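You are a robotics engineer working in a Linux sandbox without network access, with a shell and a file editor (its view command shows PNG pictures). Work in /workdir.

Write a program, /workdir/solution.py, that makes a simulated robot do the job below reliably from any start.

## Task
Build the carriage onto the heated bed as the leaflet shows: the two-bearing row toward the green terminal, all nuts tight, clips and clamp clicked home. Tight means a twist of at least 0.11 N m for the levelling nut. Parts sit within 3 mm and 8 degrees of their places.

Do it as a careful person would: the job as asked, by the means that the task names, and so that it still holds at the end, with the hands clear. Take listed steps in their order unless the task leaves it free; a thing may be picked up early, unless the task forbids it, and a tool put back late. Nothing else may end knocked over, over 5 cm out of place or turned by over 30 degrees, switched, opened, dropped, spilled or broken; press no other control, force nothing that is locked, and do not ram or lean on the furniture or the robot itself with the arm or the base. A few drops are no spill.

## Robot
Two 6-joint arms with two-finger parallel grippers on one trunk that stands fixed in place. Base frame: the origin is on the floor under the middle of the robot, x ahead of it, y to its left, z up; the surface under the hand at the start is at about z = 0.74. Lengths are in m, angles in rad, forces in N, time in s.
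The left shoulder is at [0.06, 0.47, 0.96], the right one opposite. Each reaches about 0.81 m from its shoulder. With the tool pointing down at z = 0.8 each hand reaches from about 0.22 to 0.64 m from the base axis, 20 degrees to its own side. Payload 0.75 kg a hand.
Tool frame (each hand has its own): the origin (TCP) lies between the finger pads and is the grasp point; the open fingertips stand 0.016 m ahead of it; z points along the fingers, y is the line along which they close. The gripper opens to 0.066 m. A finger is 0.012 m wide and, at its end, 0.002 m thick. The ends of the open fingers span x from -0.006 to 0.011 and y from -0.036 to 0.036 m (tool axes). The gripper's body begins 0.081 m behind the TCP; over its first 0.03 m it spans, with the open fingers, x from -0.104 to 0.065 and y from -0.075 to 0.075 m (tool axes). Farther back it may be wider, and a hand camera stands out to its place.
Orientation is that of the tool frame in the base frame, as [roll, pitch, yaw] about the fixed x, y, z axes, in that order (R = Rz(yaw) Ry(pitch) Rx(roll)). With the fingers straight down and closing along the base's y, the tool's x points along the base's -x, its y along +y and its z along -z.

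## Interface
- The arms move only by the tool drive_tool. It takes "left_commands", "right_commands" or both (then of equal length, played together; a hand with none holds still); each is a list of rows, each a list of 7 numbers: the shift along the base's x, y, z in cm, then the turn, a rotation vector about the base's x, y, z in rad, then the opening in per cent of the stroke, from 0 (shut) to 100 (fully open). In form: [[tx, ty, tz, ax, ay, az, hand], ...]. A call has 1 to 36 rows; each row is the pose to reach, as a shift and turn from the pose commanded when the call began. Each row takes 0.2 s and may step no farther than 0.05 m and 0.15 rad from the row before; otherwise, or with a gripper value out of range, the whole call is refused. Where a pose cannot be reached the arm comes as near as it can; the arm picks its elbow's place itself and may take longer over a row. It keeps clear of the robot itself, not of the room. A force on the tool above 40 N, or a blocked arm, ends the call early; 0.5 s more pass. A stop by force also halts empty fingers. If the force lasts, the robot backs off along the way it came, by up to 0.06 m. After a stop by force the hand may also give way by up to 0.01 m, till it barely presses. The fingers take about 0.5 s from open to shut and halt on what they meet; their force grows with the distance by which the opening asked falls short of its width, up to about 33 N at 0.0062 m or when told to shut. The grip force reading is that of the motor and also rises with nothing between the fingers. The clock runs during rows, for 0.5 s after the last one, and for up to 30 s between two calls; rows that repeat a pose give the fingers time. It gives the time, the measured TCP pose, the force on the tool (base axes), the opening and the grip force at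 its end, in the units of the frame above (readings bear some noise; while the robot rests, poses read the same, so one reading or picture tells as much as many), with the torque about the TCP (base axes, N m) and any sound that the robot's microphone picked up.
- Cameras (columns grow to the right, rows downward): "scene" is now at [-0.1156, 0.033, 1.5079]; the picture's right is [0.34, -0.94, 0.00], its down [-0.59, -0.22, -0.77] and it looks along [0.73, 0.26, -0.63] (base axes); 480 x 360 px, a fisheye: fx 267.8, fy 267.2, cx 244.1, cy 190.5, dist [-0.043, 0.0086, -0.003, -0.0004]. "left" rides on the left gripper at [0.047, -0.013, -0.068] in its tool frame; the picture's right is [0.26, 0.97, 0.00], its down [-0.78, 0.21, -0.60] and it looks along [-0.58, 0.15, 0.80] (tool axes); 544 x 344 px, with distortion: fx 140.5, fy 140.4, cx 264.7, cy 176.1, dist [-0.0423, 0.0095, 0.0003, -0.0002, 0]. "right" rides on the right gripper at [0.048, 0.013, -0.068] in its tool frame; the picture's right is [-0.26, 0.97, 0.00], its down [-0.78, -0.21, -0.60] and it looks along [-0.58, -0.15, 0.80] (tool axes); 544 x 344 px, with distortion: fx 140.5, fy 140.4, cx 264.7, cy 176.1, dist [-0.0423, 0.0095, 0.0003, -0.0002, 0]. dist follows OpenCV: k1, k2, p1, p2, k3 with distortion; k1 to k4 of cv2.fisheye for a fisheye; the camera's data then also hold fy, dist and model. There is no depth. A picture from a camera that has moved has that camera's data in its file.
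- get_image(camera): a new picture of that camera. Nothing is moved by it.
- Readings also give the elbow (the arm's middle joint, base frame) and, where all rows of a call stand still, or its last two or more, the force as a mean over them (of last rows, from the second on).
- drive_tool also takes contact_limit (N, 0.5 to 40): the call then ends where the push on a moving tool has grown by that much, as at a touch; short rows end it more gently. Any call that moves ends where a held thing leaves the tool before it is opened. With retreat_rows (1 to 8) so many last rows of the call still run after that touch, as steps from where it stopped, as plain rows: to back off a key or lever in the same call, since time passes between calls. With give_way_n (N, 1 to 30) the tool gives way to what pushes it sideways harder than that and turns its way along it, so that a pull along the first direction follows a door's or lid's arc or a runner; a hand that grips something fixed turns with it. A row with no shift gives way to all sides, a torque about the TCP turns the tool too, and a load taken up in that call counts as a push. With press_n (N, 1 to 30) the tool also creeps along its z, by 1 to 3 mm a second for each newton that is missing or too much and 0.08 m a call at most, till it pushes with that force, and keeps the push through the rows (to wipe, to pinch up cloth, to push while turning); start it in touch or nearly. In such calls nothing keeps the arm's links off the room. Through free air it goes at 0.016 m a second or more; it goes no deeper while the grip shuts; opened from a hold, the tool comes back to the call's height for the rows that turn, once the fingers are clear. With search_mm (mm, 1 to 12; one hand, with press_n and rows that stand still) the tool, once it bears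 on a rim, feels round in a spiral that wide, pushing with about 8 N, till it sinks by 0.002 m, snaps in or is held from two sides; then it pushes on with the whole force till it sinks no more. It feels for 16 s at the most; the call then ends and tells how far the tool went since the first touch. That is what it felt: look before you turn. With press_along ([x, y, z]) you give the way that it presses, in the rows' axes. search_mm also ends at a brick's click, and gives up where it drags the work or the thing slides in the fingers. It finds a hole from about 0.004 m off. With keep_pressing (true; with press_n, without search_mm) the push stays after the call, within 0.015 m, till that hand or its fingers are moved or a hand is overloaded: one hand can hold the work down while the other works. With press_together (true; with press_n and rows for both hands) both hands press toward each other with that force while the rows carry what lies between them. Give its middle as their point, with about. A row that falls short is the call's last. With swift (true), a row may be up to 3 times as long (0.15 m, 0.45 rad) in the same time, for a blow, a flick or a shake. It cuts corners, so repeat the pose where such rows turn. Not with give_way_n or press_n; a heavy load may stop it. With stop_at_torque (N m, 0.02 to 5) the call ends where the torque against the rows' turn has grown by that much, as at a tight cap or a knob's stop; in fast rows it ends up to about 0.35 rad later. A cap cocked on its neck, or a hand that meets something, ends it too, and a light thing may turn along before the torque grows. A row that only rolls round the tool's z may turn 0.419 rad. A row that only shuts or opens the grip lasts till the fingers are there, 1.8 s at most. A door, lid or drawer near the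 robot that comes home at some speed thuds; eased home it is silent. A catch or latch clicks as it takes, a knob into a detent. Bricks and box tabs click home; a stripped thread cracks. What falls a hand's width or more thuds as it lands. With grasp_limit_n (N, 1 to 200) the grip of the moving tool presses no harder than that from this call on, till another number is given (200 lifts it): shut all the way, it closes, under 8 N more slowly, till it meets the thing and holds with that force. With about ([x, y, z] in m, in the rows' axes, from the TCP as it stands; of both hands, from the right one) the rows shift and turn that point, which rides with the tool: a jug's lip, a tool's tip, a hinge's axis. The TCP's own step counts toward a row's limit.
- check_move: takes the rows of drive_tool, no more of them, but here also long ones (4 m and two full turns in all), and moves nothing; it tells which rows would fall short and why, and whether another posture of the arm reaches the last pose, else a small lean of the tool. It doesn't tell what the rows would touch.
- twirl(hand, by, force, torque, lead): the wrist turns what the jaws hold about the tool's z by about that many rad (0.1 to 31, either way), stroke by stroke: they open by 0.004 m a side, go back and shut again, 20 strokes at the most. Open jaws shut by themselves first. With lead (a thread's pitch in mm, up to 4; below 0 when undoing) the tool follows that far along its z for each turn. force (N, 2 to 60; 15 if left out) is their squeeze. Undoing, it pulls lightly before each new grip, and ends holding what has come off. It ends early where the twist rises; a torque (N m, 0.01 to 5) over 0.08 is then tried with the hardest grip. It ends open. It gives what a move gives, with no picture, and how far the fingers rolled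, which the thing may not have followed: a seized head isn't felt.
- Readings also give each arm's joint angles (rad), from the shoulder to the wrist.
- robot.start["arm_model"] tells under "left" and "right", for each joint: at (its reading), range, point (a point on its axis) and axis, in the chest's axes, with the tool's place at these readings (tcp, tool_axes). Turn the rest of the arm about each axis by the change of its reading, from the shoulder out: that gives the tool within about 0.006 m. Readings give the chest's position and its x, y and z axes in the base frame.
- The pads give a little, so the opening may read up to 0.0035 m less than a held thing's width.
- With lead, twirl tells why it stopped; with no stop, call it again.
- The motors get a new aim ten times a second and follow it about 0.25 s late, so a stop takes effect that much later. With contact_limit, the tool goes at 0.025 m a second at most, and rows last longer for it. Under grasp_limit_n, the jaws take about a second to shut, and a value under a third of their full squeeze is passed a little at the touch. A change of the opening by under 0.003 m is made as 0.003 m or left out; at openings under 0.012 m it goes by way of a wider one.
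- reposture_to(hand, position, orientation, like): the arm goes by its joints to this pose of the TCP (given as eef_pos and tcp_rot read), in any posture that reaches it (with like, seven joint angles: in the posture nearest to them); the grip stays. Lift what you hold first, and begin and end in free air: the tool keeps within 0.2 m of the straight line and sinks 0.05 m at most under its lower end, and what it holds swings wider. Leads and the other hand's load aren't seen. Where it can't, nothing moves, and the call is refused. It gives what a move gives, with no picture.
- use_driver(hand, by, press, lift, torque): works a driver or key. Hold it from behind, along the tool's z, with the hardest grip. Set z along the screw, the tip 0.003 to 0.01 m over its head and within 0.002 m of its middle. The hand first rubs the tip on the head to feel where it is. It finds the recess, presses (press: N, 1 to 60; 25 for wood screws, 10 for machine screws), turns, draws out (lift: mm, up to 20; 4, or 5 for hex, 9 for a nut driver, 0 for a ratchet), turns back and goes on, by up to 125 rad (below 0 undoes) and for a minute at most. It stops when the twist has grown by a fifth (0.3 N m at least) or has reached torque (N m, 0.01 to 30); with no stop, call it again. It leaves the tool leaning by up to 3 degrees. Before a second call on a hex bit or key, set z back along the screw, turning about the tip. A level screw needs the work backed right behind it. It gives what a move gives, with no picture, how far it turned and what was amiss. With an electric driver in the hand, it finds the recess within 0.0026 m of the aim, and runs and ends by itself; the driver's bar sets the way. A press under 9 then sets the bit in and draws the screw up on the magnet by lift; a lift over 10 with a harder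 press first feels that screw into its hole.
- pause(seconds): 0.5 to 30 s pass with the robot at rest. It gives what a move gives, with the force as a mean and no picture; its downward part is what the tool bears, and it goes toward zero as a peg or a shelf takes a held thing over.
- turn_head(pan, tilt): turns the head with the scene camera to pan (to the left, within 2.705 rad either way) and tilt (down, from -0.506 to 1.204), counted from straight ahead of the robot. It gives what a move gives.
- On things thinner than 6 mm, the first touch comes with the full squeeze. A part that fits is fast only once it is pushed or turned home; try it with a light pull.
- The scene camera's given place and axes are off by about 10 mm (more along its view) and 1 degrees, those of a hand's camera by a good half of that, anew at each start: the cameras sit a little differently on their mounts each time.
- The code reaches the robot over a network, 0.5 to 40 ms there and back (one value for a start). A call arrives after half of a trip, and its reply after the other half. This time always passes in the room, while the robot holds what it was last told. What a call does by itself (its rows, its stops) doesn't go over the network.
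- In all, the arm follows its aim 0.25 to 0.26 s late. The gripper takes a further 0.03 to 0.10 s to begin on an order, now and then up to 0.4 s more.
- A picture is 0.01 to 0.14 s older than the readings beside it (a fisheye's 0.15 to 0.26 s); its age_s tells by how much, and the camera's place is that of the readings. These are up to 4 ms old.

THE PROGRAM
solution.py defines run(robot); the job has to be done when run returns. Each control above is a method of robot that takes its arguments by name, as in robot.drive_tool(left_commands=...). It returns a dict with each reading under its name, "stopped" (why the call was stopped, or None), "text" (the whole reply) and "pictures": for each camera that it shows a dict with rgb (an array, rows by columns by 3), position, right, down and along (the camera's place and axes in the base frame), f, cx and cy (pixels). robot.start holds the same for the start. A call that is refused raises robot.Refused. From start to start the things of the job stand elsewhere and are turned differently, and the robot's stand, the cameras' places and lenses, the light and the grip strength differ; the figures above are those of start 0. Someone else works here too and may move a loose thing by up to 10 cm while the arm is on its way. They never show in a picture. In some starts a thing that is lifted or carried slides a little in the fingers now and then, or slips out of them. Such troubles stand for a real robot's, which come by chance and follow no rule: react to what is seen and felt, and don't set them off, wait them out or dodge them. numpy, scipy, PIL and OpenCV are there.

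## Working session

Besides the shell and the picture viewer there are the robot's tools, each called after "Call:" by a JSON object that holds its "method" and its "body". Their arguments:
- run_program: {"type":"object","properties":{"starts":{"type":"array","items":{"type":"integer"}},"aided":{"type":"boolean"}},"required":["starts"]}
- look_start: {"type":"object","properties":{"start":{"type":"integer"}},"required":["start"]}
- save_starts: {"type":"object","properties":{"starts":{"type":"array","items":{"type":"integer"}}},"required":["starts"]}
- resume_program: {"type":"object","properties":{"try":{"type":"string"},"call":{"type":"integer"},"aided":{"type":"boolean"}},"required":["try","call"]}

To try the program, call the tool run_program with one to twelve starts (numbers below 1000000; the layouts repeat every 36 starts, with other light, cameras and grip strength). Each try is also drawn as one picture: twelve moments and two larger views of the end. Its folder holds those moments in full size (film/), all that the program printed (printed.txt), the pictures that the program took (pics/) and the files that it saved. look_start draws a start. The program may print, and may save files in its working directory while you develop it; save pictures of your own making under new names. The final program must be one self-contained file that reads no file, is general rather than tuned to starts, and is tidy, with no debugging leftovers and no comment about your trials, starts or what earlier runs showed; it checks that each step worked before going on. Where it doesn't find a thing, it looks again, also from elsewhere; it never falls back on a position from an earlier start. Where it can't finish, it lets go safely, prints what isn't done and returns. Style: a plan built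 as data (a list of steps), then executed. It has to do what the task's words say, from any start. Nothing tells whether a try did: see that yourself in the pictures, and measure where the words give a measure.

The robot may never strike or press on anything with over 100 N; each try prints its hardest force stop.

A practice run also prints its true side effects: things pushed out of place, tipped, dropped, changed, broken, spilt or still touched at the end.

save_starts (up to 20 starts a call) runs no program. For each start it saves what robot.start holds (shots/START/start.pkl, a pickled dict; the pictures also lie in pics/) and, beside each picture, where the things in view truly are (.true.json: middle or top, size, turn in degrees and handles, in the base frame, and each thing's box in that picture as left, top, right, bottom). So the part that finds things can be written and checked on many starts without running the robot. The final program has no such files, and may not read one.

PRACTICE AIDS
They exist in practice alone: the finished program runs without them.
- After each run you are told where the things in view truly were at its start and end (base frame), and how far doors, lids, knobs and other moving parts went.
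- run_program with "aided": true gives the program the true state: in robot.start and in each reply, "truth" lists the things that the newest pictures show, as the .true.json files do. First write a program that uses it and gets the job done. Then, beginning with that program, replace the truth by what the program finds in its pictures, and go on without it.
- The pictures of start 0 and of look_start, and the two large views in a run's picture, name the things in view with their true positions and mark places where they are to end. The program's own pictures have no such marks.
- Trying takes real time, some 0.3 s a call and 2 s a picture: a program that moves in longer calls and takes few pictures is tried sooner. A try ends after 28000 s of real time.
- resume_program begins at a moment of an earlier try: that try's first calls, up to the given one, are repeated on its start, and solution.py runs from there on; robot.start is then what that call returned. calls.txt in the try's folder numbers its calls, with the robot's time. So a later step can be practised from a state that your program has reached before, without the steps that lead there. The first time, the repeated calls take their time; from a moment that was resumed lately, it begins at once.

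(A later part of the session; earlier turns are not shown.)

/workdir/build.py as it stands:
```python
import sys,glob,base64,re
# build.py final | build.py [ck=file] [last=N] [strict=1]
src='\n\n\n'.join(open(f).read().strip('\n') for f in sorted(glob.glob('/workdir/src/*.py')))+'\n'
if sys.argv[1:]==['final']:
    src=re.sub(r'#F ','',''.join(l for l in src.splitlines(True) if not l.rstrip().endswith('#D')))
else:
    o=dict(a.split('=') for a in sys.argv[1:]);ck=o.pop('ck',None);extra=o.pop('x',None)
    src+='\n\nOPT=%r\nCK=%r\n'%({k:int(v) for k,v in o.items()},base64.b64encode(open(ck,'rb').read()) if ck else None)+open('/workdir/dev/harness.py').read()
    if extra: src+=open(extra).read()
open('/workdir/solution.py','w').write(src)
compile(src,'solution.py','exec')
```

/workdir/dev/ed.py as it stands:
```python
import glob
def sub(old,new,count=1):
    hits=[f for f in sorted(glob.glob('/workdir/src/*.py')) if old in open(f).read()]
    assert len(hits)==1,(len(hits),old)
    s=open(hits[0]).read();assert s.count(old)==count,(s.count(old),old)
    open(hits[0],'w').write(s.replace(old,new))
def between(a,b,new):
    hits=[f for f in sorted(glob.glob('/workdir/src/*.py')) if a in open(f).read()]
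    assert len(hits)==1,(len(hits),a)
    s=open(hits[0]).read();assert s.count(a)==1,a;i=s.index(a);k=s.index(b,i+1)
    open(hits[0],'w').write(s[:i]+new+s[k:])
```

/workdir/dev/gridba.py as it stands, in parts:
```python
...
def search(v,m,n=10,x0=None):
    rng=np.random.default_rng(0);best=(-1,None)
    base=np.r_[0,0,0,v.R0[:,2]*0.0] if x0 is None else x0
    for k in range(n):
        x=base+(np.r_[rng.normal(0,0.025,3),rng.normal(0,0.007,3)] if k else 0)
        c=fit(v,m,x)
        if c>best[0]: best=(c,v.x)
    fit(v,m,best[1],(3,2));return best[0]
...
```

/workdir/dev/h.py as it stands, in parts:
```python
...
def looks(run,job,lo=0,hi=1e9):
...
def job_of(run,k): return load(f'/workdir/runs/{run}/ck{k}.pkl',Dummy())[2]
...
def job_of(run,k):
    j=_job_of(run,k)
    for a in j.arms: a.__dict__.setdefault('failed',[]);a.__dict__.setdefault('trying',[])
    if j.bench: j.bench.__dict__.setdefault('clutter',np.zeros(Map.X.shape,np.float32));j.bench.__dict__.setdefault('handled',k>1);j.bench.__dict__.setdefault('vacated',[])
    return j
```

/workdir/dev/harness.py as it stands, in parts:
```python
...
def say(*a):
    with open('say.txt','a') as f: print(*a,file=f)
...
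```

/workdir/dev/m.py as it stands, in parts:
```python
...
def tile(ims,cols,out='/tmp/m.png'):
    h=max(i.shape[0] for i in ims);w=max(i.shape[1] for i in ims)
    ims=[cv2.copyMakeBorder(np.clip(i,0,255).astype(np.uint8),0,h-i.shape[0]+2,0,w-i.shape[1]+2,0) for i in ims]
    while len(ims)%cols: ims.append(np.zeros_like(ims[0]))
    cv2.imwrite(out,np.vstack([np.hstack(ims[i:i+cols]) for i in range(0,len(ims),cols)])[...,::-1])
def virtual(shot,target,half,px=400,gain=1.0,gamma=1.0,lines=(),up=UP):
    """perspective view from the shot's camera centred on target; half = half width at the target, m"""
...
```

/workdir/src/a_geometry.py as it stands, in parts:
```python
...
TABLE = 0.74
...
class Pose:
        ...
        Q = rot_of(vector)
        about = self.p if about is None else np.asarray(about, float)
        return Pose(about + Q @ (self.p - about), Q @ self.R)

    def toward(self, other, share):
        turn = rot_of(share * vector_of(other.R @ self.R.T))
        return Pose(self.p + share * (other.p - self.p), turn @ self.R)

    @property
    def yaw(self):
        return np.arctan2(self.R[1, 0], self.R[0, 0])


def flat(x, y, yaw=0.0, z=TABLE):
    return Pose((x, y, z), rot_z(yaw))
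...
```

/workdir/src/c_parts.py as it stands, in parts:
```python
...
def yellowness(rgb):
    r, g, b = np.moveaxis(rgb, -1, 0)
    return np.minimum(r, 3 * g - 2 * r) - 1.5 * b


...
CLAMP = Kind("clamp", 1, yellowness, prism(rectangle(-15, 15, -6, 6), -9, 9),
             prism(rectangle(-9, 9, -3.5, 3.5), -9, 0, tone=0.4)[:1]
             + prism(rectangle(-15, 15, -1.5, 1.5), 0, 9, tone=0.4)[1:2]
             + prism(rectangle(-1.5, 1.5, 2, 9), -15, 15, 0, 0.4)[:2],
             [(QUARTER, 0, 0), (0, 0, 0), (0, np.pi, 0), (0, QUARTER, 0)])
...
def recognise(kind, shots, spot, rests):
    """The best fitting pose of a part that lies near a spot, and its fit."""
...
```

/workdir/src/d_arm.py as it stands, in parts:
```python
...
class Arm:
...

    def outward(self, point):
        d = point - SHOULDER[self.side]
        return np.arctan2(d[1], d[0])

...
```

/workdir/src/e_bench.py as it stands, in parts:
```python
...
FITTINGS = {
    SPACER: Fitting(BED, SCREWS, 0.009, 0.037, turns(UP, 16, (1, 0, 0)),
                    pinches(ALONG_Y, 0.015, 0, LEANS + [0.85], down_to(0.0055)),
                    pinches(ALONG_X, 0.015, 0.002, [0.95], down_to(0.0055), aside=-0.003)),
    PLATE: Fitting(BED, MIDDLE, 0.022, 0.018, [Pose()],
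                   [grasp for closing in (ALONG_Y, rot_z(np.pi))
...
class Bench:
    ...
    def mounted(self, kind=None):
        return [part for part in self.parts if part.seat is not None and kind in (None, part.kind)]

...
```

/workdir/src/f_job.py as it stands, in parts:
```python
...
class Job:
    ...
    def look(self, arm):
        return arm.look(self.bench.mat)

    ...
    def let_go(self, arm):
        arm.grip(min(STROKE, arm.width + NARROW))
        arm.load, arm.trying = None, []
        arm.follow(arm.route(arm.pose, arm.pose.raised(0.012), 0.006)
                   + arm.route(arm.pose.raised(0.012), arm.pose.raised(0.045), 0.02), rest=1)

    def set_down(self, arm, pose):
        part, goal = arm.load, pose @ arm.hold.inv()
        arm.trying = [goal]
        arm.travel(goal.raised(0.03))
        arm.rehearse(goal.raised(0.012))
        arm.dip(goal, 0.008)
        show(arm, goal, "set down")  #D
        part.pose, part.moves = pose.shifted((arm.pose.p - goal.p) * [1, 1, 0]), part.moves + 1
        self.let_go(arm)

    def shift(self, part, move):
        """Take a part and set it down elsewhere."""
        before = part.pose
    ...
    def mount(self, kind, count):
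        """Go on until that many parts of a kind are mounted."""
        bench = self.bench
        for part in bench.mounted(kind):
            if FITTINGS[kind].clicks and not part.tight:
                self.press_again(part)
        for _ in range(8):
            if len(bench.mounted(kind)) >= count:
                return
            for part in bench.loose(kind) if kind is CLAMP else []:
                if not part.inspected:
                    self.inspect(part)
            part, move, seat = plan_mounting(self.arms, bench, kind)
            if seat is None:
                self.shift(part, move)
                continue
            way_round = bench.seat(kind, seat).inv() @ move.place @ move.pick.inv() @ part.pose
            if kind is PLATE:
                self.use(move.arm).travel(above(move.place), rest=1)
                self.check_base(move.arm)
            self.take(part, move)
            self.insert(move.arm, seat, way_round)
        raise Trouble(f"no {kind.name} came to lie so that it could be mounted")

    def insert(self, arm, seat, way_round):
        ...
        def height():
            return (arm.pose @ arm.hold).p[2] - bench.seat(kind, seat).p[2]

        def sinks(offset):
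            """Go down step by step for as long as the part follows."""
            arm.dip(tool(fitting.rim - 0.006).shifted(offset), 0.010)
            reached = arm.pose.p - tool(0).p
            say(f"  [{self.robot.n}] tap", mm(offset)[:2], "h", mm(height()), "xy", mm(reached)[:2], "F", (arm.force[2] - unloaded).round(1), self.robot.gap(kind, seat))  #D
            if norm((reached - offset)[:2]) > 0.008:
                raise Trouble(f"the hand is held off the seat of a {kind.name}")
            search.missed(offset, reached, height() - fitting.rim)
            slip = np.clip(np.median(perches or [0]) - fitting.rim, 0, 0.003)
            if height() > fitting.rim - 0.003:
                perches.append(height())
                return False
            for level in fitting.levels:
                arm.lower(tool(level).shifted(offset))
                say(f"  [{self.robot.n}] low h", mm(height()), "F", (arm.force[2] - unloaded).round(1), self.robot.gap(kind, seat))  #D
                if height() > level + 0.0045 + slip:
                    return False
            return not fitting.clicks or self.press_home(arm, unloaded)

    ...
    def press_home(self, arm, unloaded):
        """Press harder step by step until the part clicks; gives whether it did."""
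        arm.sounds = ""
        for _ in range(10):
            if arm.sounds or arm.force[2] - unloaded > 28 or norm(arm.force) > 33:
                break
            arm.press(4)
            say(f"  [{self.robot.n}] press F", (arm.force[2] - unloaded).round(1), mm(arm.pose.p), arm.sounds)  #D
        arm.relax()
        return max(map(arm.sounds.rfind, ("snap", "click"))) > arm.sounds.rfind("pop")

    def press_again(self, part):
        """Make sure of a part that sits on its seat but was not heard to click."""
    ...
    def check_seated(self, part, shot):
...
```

```bash
cd /workdir && f(){ grep -A$3 -B$2 "TROUBLE.*$4" runs/049_start$1/say.txt | grep -v "^stock seat\|^stock rack\|^board rack" | cut -c1-190; echo; }; f 32 0 14 nut; f 35 7 22 plate; f 51 8 26 clamp; f 60 6 3 bearing
```

```text
TROUBLE [308] put on nut 4: the grip on a nut failed
board plate [0.89] 0.89 [366.7  39.7 764.8] T[-1  1  5]
stock nut 1 [(1.0, 585.8, -59.7, 'T[ 0  1 -1]'), (0.65, 276.6, -7.1, 'T[ 7 -8 16]')]
stock clip 3 [(0.98, 324.9, -236.3, 'T[0 1 0]t90'), (0.98, 573.1, -222.6, 'T[0 1 0]t90'), (0.91, 514.7, -264.5, 'T[0 0 0]t90'), (0.71, 597.6, -226.5, 'T[-25   4   0]t90'), (0.67, 553.1, -224
stock close clip 0.98 [ 325.  -236.2  747. ] T[0 1 0]t90
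stock close clip 0.87 [ 515.2 -264.4  747. ] T[0 0 0]t90
stock clamp 1 [(0.99, 339.0, -98.7, 'T[0 1 0]t90'), (0.99, 339.0, -99.0, 'T[0 1 0]t90'), (0.99, 339.1, -98.8, 'T[0 1 0]t90')]
[393] take nut right [585.8 -59.7 748.5] 0.36 leans -0.6 -0.6

  [305] base bed 1.2 [14 26] 0.93 [-0.5 -0.5  0. ] 0.26 T[ 2 -7 17]
[305] take plate left [560.1 226.1 757.2] 0.43 leans -0.1 -0.1
  [308] hover 0.67 [-0.4 -0.5  0. ] T[  5 -11   5]
  [309] down l miss [ 1.2  1.7 -0. ] 0.2 F [ 0.  -0.3  2.7] w 0.0154
  [310] down l miss [-0.1 -0.5 -1.3] 0.3 F [ 1.5 -1.2  2.4] w 0.0154
  [311] touch l miss [-0.3 -0.5  0.5] 0.3 F [-5.3  1.6  7.6] w 0.0153
   ! 313 stopped in row 5 (left hand): the held thing left the tool; the commanded pose is now the measured one None True
TROUBLE [313] put on the plate: stopped in row 5 (left hand): the held thing left the tool; the commanded pose is now the measured one
board plate [0.87] 0.87 [559.3 227.7 757.2] T[  6 -11   5]
board bed [0.77] 0.77 [365.6   9.3 743. ] T[ 2 -7 17]
stock nut 4 [(1.0, 732.8, -232.1, 'T[ -1 -14  -1]'), (0.99, 529.9, -212.0, 'T[ -2 -10  -1]'), (0.99, 452.2, 188.4, 'T[ 5 -8 -1]'), (0.99, 614.2, -186.6, 'T[ -1 -11  -1]')]
   joint route right [ 0.3555  1.0666  0.5915 -0.0367  1.2257  0.3218] [ 0.3084  0.9503  0.8554 -0.0097  0.7663 -2.8757]
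stock close nut 0.99 [ 734.1 -232.3  748.5] T[ -2 -14  -1]
stock clip 3 [(0.99, 342.0, 219.1, 'T[ 6 -7  0]t90'), (0.98, 319.5, -139.1, 'T[ 103 -129    0]t90'), (0.91, 424.8, -258.7, 'T[-3 -9  0]t90'), (0.66, 293.8, -143.3, 'T[ 128 -125    0]t90')]
stock close clip 0.88 [ 424.5 -258.5  747. ] T[ -2 -10   0]t90
stock clamp 1 [(0.99, 521.6, -140.5, 'T[-1 -9  0]t90'), (0.99, 521.6, -140.4, 'T[ -1 -10   0]t90')]
  [403] base bed 1.2 [ 8 37] 0.86 [0.6 0.2 0. ] 0.07 T[ 2 -7 17]
[403] take plate left [559.3 227.7 757.2] 0.43 leans -0.1 -0.1
  [406] hover 0.73 [0.8 0.5 0. ] T[  5 -11   5]
  [407] down l miss [-0.3  0.3 -3.7] 0.3 F [ 1.1 -0.6  2.5] w 0.0147
  [408] down l miss [-1.   0.5 -1.5] 0.3 F [ 0.6 -0.1  3.1] w 0.0147
  [409] touch l miss [-0.8  0.4  0.8] 0.3 F [-9.8  4.5  7.5] w 0.0149

   joint route right [0.7084 0.6544 1.542  0.8836 0.7171 1.5532] [ 0.6282  0.9422  0.8315  0.0607  1.5991 -2.5724]
inspect [[0.9929, 0.9928], [0.9932, 0.9828]] [0, 180]
[857] take clamp right [ 478.7 -148.5  746. ] 2.94 leans -0.0 -0.0
  [860] hover 0.99 [0.3 0.3 0. ] T[-3 -2  0]t90
  [861] down r miss [ 0.7  1.1 -0.7] 0.2 F [-0.7 -0.4  1.9] w 0.0445
  [866] set down r miss [ 0.5  0.5 -2.1] 0.2 F [-0.1 -0.7  2.6] w 0.0292
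[868] take clamp right [ 419.5 -140.5  746. ] 2.16 leans -0.72 0.85
  [871] hover 0.69 [1.  1.3 0. ] T[-4 -2  0]t90
TROUBLE [871] click home the belt clamp: a clamp is no longer where it was
board plate [0.7] 0.7 [390.2  -1.6 765. ] T[-3 -1  5]
stock clamp 1 [(0.98, 419.2, -139.5, ''), (0.98, 419.2, -139.7, ''), (0.98, 419.1, -139.6, ''), (0.98, 419.2, -139.9, ''), (0.97, 419.2, -139.8, '')]
stock close clamp 0.99 [ 419.2 -139.3  746. ] T[-3 -2  0]t90
   joint route right [ 0.5225  0.8655  1.1215  0.521   1.5603 -2.2199] [ 1.0529  0.6547  1.5347 -0.8672  1.1427  2.0096]
inspect [[0.9603, 0.9775], [0.9849, 0.9858]] [180, 0]
[954] take clamp right [ 419.2 -139.3  746. ] 1.97 leans 0.85 -0.72
   joint route right [ 1.0512  0.6559  1.532  -0.8697  1.1367  2.0192] [ 0.4834  0.9555  1.0216  0.6243  1.6905 -2.2321]
  [959] hover 0.97 [ 0.6 -0.5  0. ] 
  [960] down r miss [0.9 0.1 0.9] 0.3 F [-9.9 -6.7  4.8] w 0.045
  [966] set down r miss [-1.2 -0.7 -0.9] 0.4 F [-7.7 -3.3  3.6] w 0.0293
[968] take clamp right [ 491.2 -149.3  749. ] 0.4 leans -0.2 -0.2
  [971] hover 0.95 [-0.4  0.8  0. ] T[-3 -3  0]
  [972] down r miss [-0.1  0.8  0.6] 0.3 F [ 1.9 -0.3  2.9] w 0.0454
  [982] base plate 2.4 [20 33] 0.65 [-0.1  0.2  0. ] 0.01 T[-3 -2  5]
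  [983] hold clamp 0.95 [-0.9  0.7 -1.5] w 0.0293 T[-2 -3  1]t1

    rack 0.72 [-1.2 -0.5  0. ] T[-3 -4  0]t90
  [637] down r miss [ 0.4 -0.2 -0.5] 0.3 F [ 1.1 -0.3  2.5] w 0.0602
   joint route right [ 0.6428  0.8783  0.929  -0.0045  1.3743 -2.3492] [0.9867 0.9708 0.7601 0.091  1.2664 2.6997]
  [645] base plate 1.2 [16 17] 0.94 [-0.1 -0.4  0. ] 0.14 T[-2 -4  5]
  [648] tap [0. 0.] h 1.1 xy [0.3 0.1] F 1.6 G[1 0 1] t90 y84
   ! 650 stopped in row 4 (right hand): the held thing left the tool; the commanded pose is now the measured one None True
TROUBLE [650] lay in bearing 2: stopped in row 4 (right hand): the held thing left the tool; the commanded pose is now the measured one
board plate [0.8] 0.8 [405.9  26.6 765. ] T[-2 -5  5]
```

```bash
cd /workdir && cat > /tmp/t1.py <<'E'
import sys;sys.path.insert(0,'/workdir/dev')
from h import *
job=job_of('049_start51',21)
L=looks('049_start51',job,871,871);sh=L[871]
spot=np.array([0.4195,-0.1405,TABLE])
p,f=recognise(CLAMP,[sh],spot,CLAMP.rests[:1]);print(p.p,f)
im=virtual(sh,spot+[0,0,0.006],0.04,500)
y=np.clip(yellowness(sh.rgb)*2+60,0,255);y=np.dstack([y,y*~sh.hidden,y])
tile([im,cv2.resize(sh.rgb,None,fx=1.45,fy=1.45),cv2.resize(y,None,fx=1.45,fy=1.45)],2)
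E
python3 /tmp/t1.py
```

```text
[ 0.4203 -0.1394  0.746 ] 0.6883508664348483
```

View /tmp/m.png

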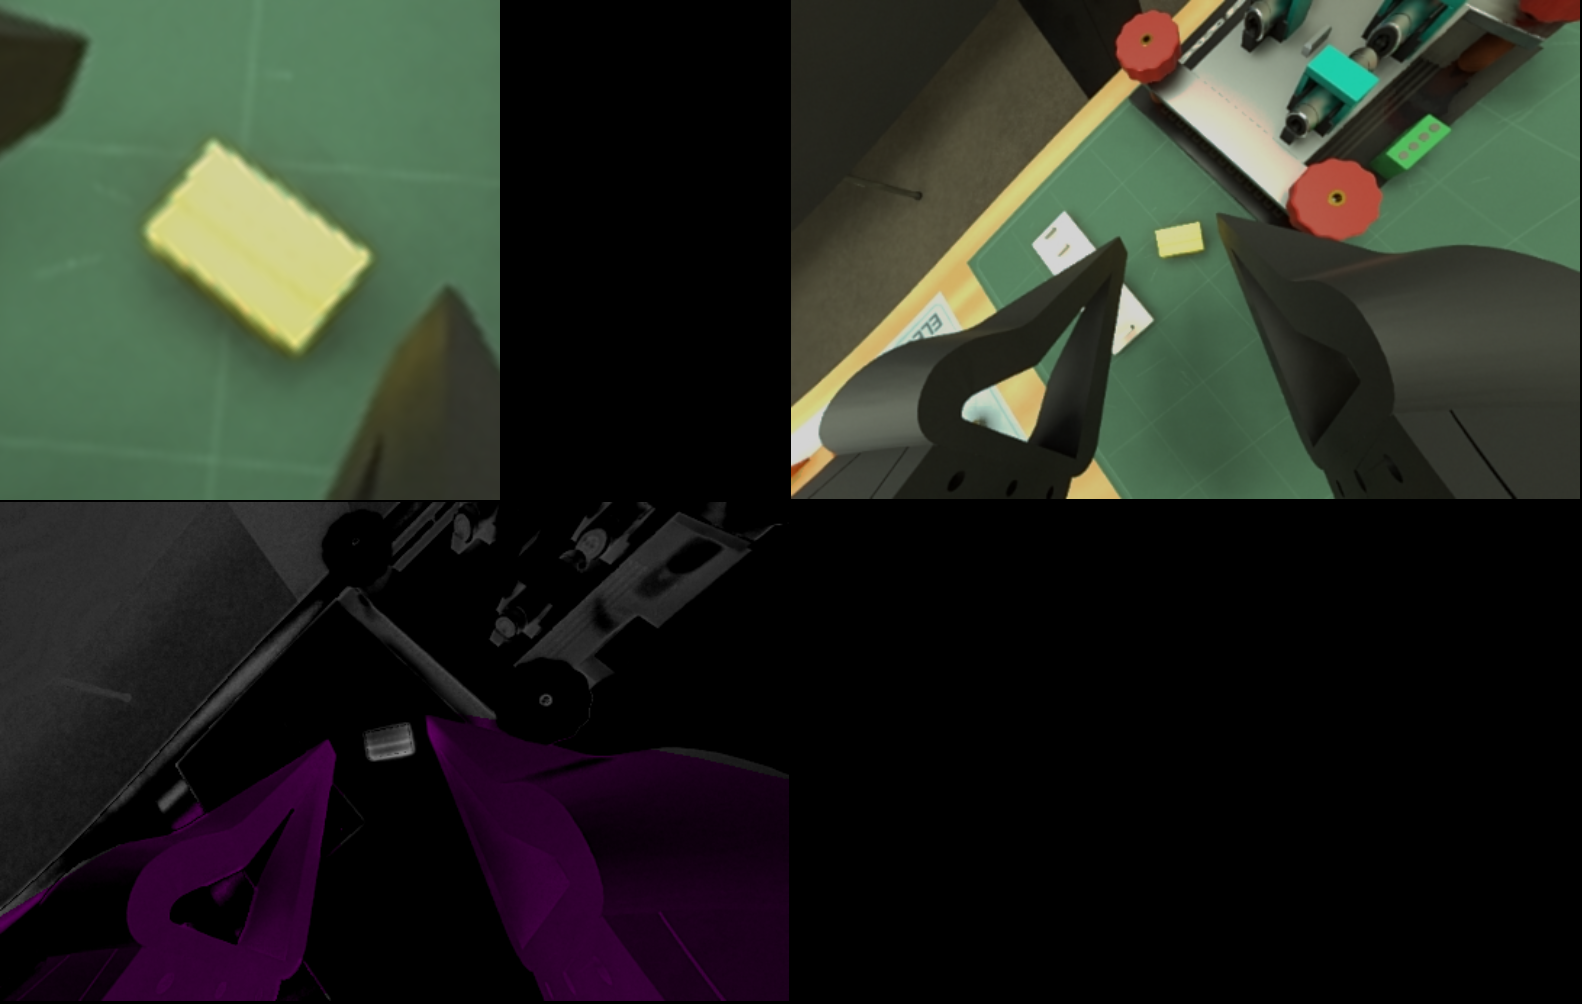

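```bash
cd /workdir && python3 - <<'E'
import re,glob,numpy as np
for f in sorted(glob.glob('runs/049_*/say.txt')):
    cur=None;out=[]
    for l in list(open(f))+['== 99']:
        if l.startswith('=='):
            if cur: out.append(cur)
            cur=[] if 'tighten' in l else None
        m=re.search(r'turned (\S+) twist (\S+)',l)
        if m and cur is not None: cur.append((float(m[1]),float(m[2])))
    s=[]
    for c in out:
        c=np.array(c);free=np.median(c[:6,1]);s.append(f'{free:.2f}>{np.sort(c[-4:,1])[-2]:.2f},{c[:,1].max():.2f}@{c[-1,0]:.0f}')
    print(f.split('/')[1],*s)
E
grep -h "  ! " runs/049_*/say.txt | awk '{print $4,$5,$6}' | sort | uniq -c
```

```text
049_start29 0.06>0.32,0.40@39 0.10>0.29,0.35@38 0.06>0.30,0.31@39 0.10>0.28,0.33@39
049_start31 0.12>0.28,0.36@38 0.10>0.37,0.44@40 0.11>0.31,0.32@38 0.12>0.31,0.40@40
049_start32 0.08>0.42,0.44@39 0.07>0.32,0.38@39 0.07>0.32,0.34@39 0.04>0.31,0.47@39
049_start33 0.07>0.34,0.39@40 0.09>0.32,0.32@39 0.08>0.34,0.44@39 0.08>0.34,0.39@39
049_start34 0.12>0.27,0.38@39 0.10>0.39,0.41@39 0.12>0.27,0.40@39 0.11>0.33,0.42@39
049_start35 0.08>0.28,0.34@40 0.07>0.27,0.31@38 0.10>0.29,0.40@39 0.08>0.39,0.41@39
049_start40 0.06>0.28,0.47@39 0.07>0.28,0.34@39 0.06>0.30,0.40@39 0.06>0.27,0.33@39
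049_start42 0.08>0.30,0.39@38 0.11>0.29,0.30@38 0.10>0.42,0.45@39 0.11>0.31,0.34@38
049_start47 0.10>0.29,0.41@38 0.11>0.33,0.44@39 0.14>0.34,0.43@39 0.06>0.31,0.42@39
049_start51 0.11>0.28,0.47@39 0.11>0.27,0.27@38 0.08>0.36,0.43@40 0.10>0.30,0.33@38
049_start56 0.08>0.33,0.36@38 0.11>0.27,0.40@39 0.14>0.27,0.33@38 0.07>0.39,0.44@39
049_start60 0.05>0.29,0.43@39 0.10>0.39,0.45@39 0.07>0.30,0.38@39 0.12>0.38,0.45@39
      1 in row 3
      2 in row 4
      2 in row 5
      1 pop False 
     49 snap False 
```

```bash
cd /workdir && grep -B6 -A16 "  ! .*pop" runs/049_*/say.txt | cut -d/ -f2- | sed 's/.say.txt//' | cut -c1-130; grep -h "seated cl" runs/049_*/say.txt | sed 's/.*seated \(\w*\).*G\[\(.*\)\] t\([0-9]*\).*/\1 \2 \3/' | awk '{print $1,"dz",$4,"tilt",$5}' | sort | uniq -c
```

```text
049_start35-  [808] press F 4.1 [394.   28.3 787.7] 
049_start35-  [809] press F 11.7 [394.3  28.3 787.2] 
049_start35-  [810] press F 14.5 [394.2  28.3 787.2] 
049_start35-  [811] press F 17.6 [394.2  28.3 787.1] 
049_start35-   ! 812 None snap False
049_start35-  [812] press F 24.2 [393.9  28.  786.5] snap
049_start35:   ! 813 None pop False
049_start35-  [815] tap [-0.8 -1.5] h 5.1 xy [-0.5 -0.1] F -0.3 G[-1 -1  6] t0 y-93
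049_start35-  [816] low h 0.6 F 1.6 G[ 0 -1  2] t0 y-93
049_start35-  [817] press F 4.1 [394.2  28.8 787.6] 
049_start35-  [818] press F 10.9 [394.4  28.9 787.3] 
049_start35-  [819] press F 14.1 [394.4  28.9 787.2] 
049_start35-  [820] press F 16.0 [394.4  28.9 787.3] 
049_start35-   ! 821 None snap False
049_start35-  [821] press F 21.1 [394.   28.3 786.4] snap
049_start35-  [825] seated clip 0.99 [ 0.2 -0.5  0. ] G[ 0 -1  1] t0 y-93
049_start35-== 19 click home clip 2 call 825 t 1366 real 2050
049_start35-[827] take clip left [342.  219.1 747. ] 1.17 leans 0.72 -0.85
049_start35-  [830] hover 0.98 [-0.  -0.6  0. ] T[ 6 -6  0]t90
049_start35-  [831] down l miss [ 0.8 -1.  -0.9] 0.1 F [-2.8  5.5  3.1] w 0.0447
049_start35-  [838] base plate 1.2 [10 21] 0.77 [0.5 0.3 0. ] 0.11 T[ 1 -6  5]
049_start35-  [839] hold clip 0.99 [ 0.1 -0.  -0.7] w 0.0285 T[ 2 -8  0]t1
049_start35-  [842] tap [0. 0.] h 3.0 xy [-0.2  1.7] F 0.1 G[1 1 3] t0 y87
     12 clamp dz 1 tilt 0
     36 clip dz 1 tilt 0
```

```bash
cd /workdir && cat > /tmp/e1.py <<'E'
import sys;sys.path.insert(0,'/workdir/dev')
from ed import *
sub('''    def outward(self, point):''','''    @property
    def clicked(self):
        """Whether a part was heard to click home, and not to pop out after that."""
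        return max(map(self.sounds.rfind, ("snap", "click"))) > self.sounds.rfind("pop")

    def outward(self, point):''')
sub('''        return max(map(arm.sounds.rfind, ("snap", "click"))) > arm.sounds.rfind("pop")
''','''        return arm.clicked
''')
sub('''        for part in bench.mounted(kind):
            if FITTINGS[kind].clicks and not part.tight:
                self.press_again(part)
        for _ in range(8):
''','''        for _ in range(8):
            for part in bench.mounted(kind):
                if FITTINGS[kind].clicks and not part.tight:
                    self.press_again(part)
''')
sub('''        self.let_go(arm)
        self.check_seated(part, self.look(arm))
''','''        self.let_go(arm)
        part.tight = fitting.clicks and arm.clicked
        self.check_seated(part, self.look(arm))
''')
sub('''            if height() > fitting.rim - 0.003:
                perches.append(height())''','''            if height() > fitting.rim - 0.003 + fitting.clicks * min(0.0015, 0.0002 * tap):
                perches.append(height())''')
E
python3 /tmp/e1.py; python3 build.py; python3 dev/dry.py 3 2>&1 | tail -3
```

```text
3 The carriage is built.
   sim s 1096 joint routes 2 gap 0.061
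```

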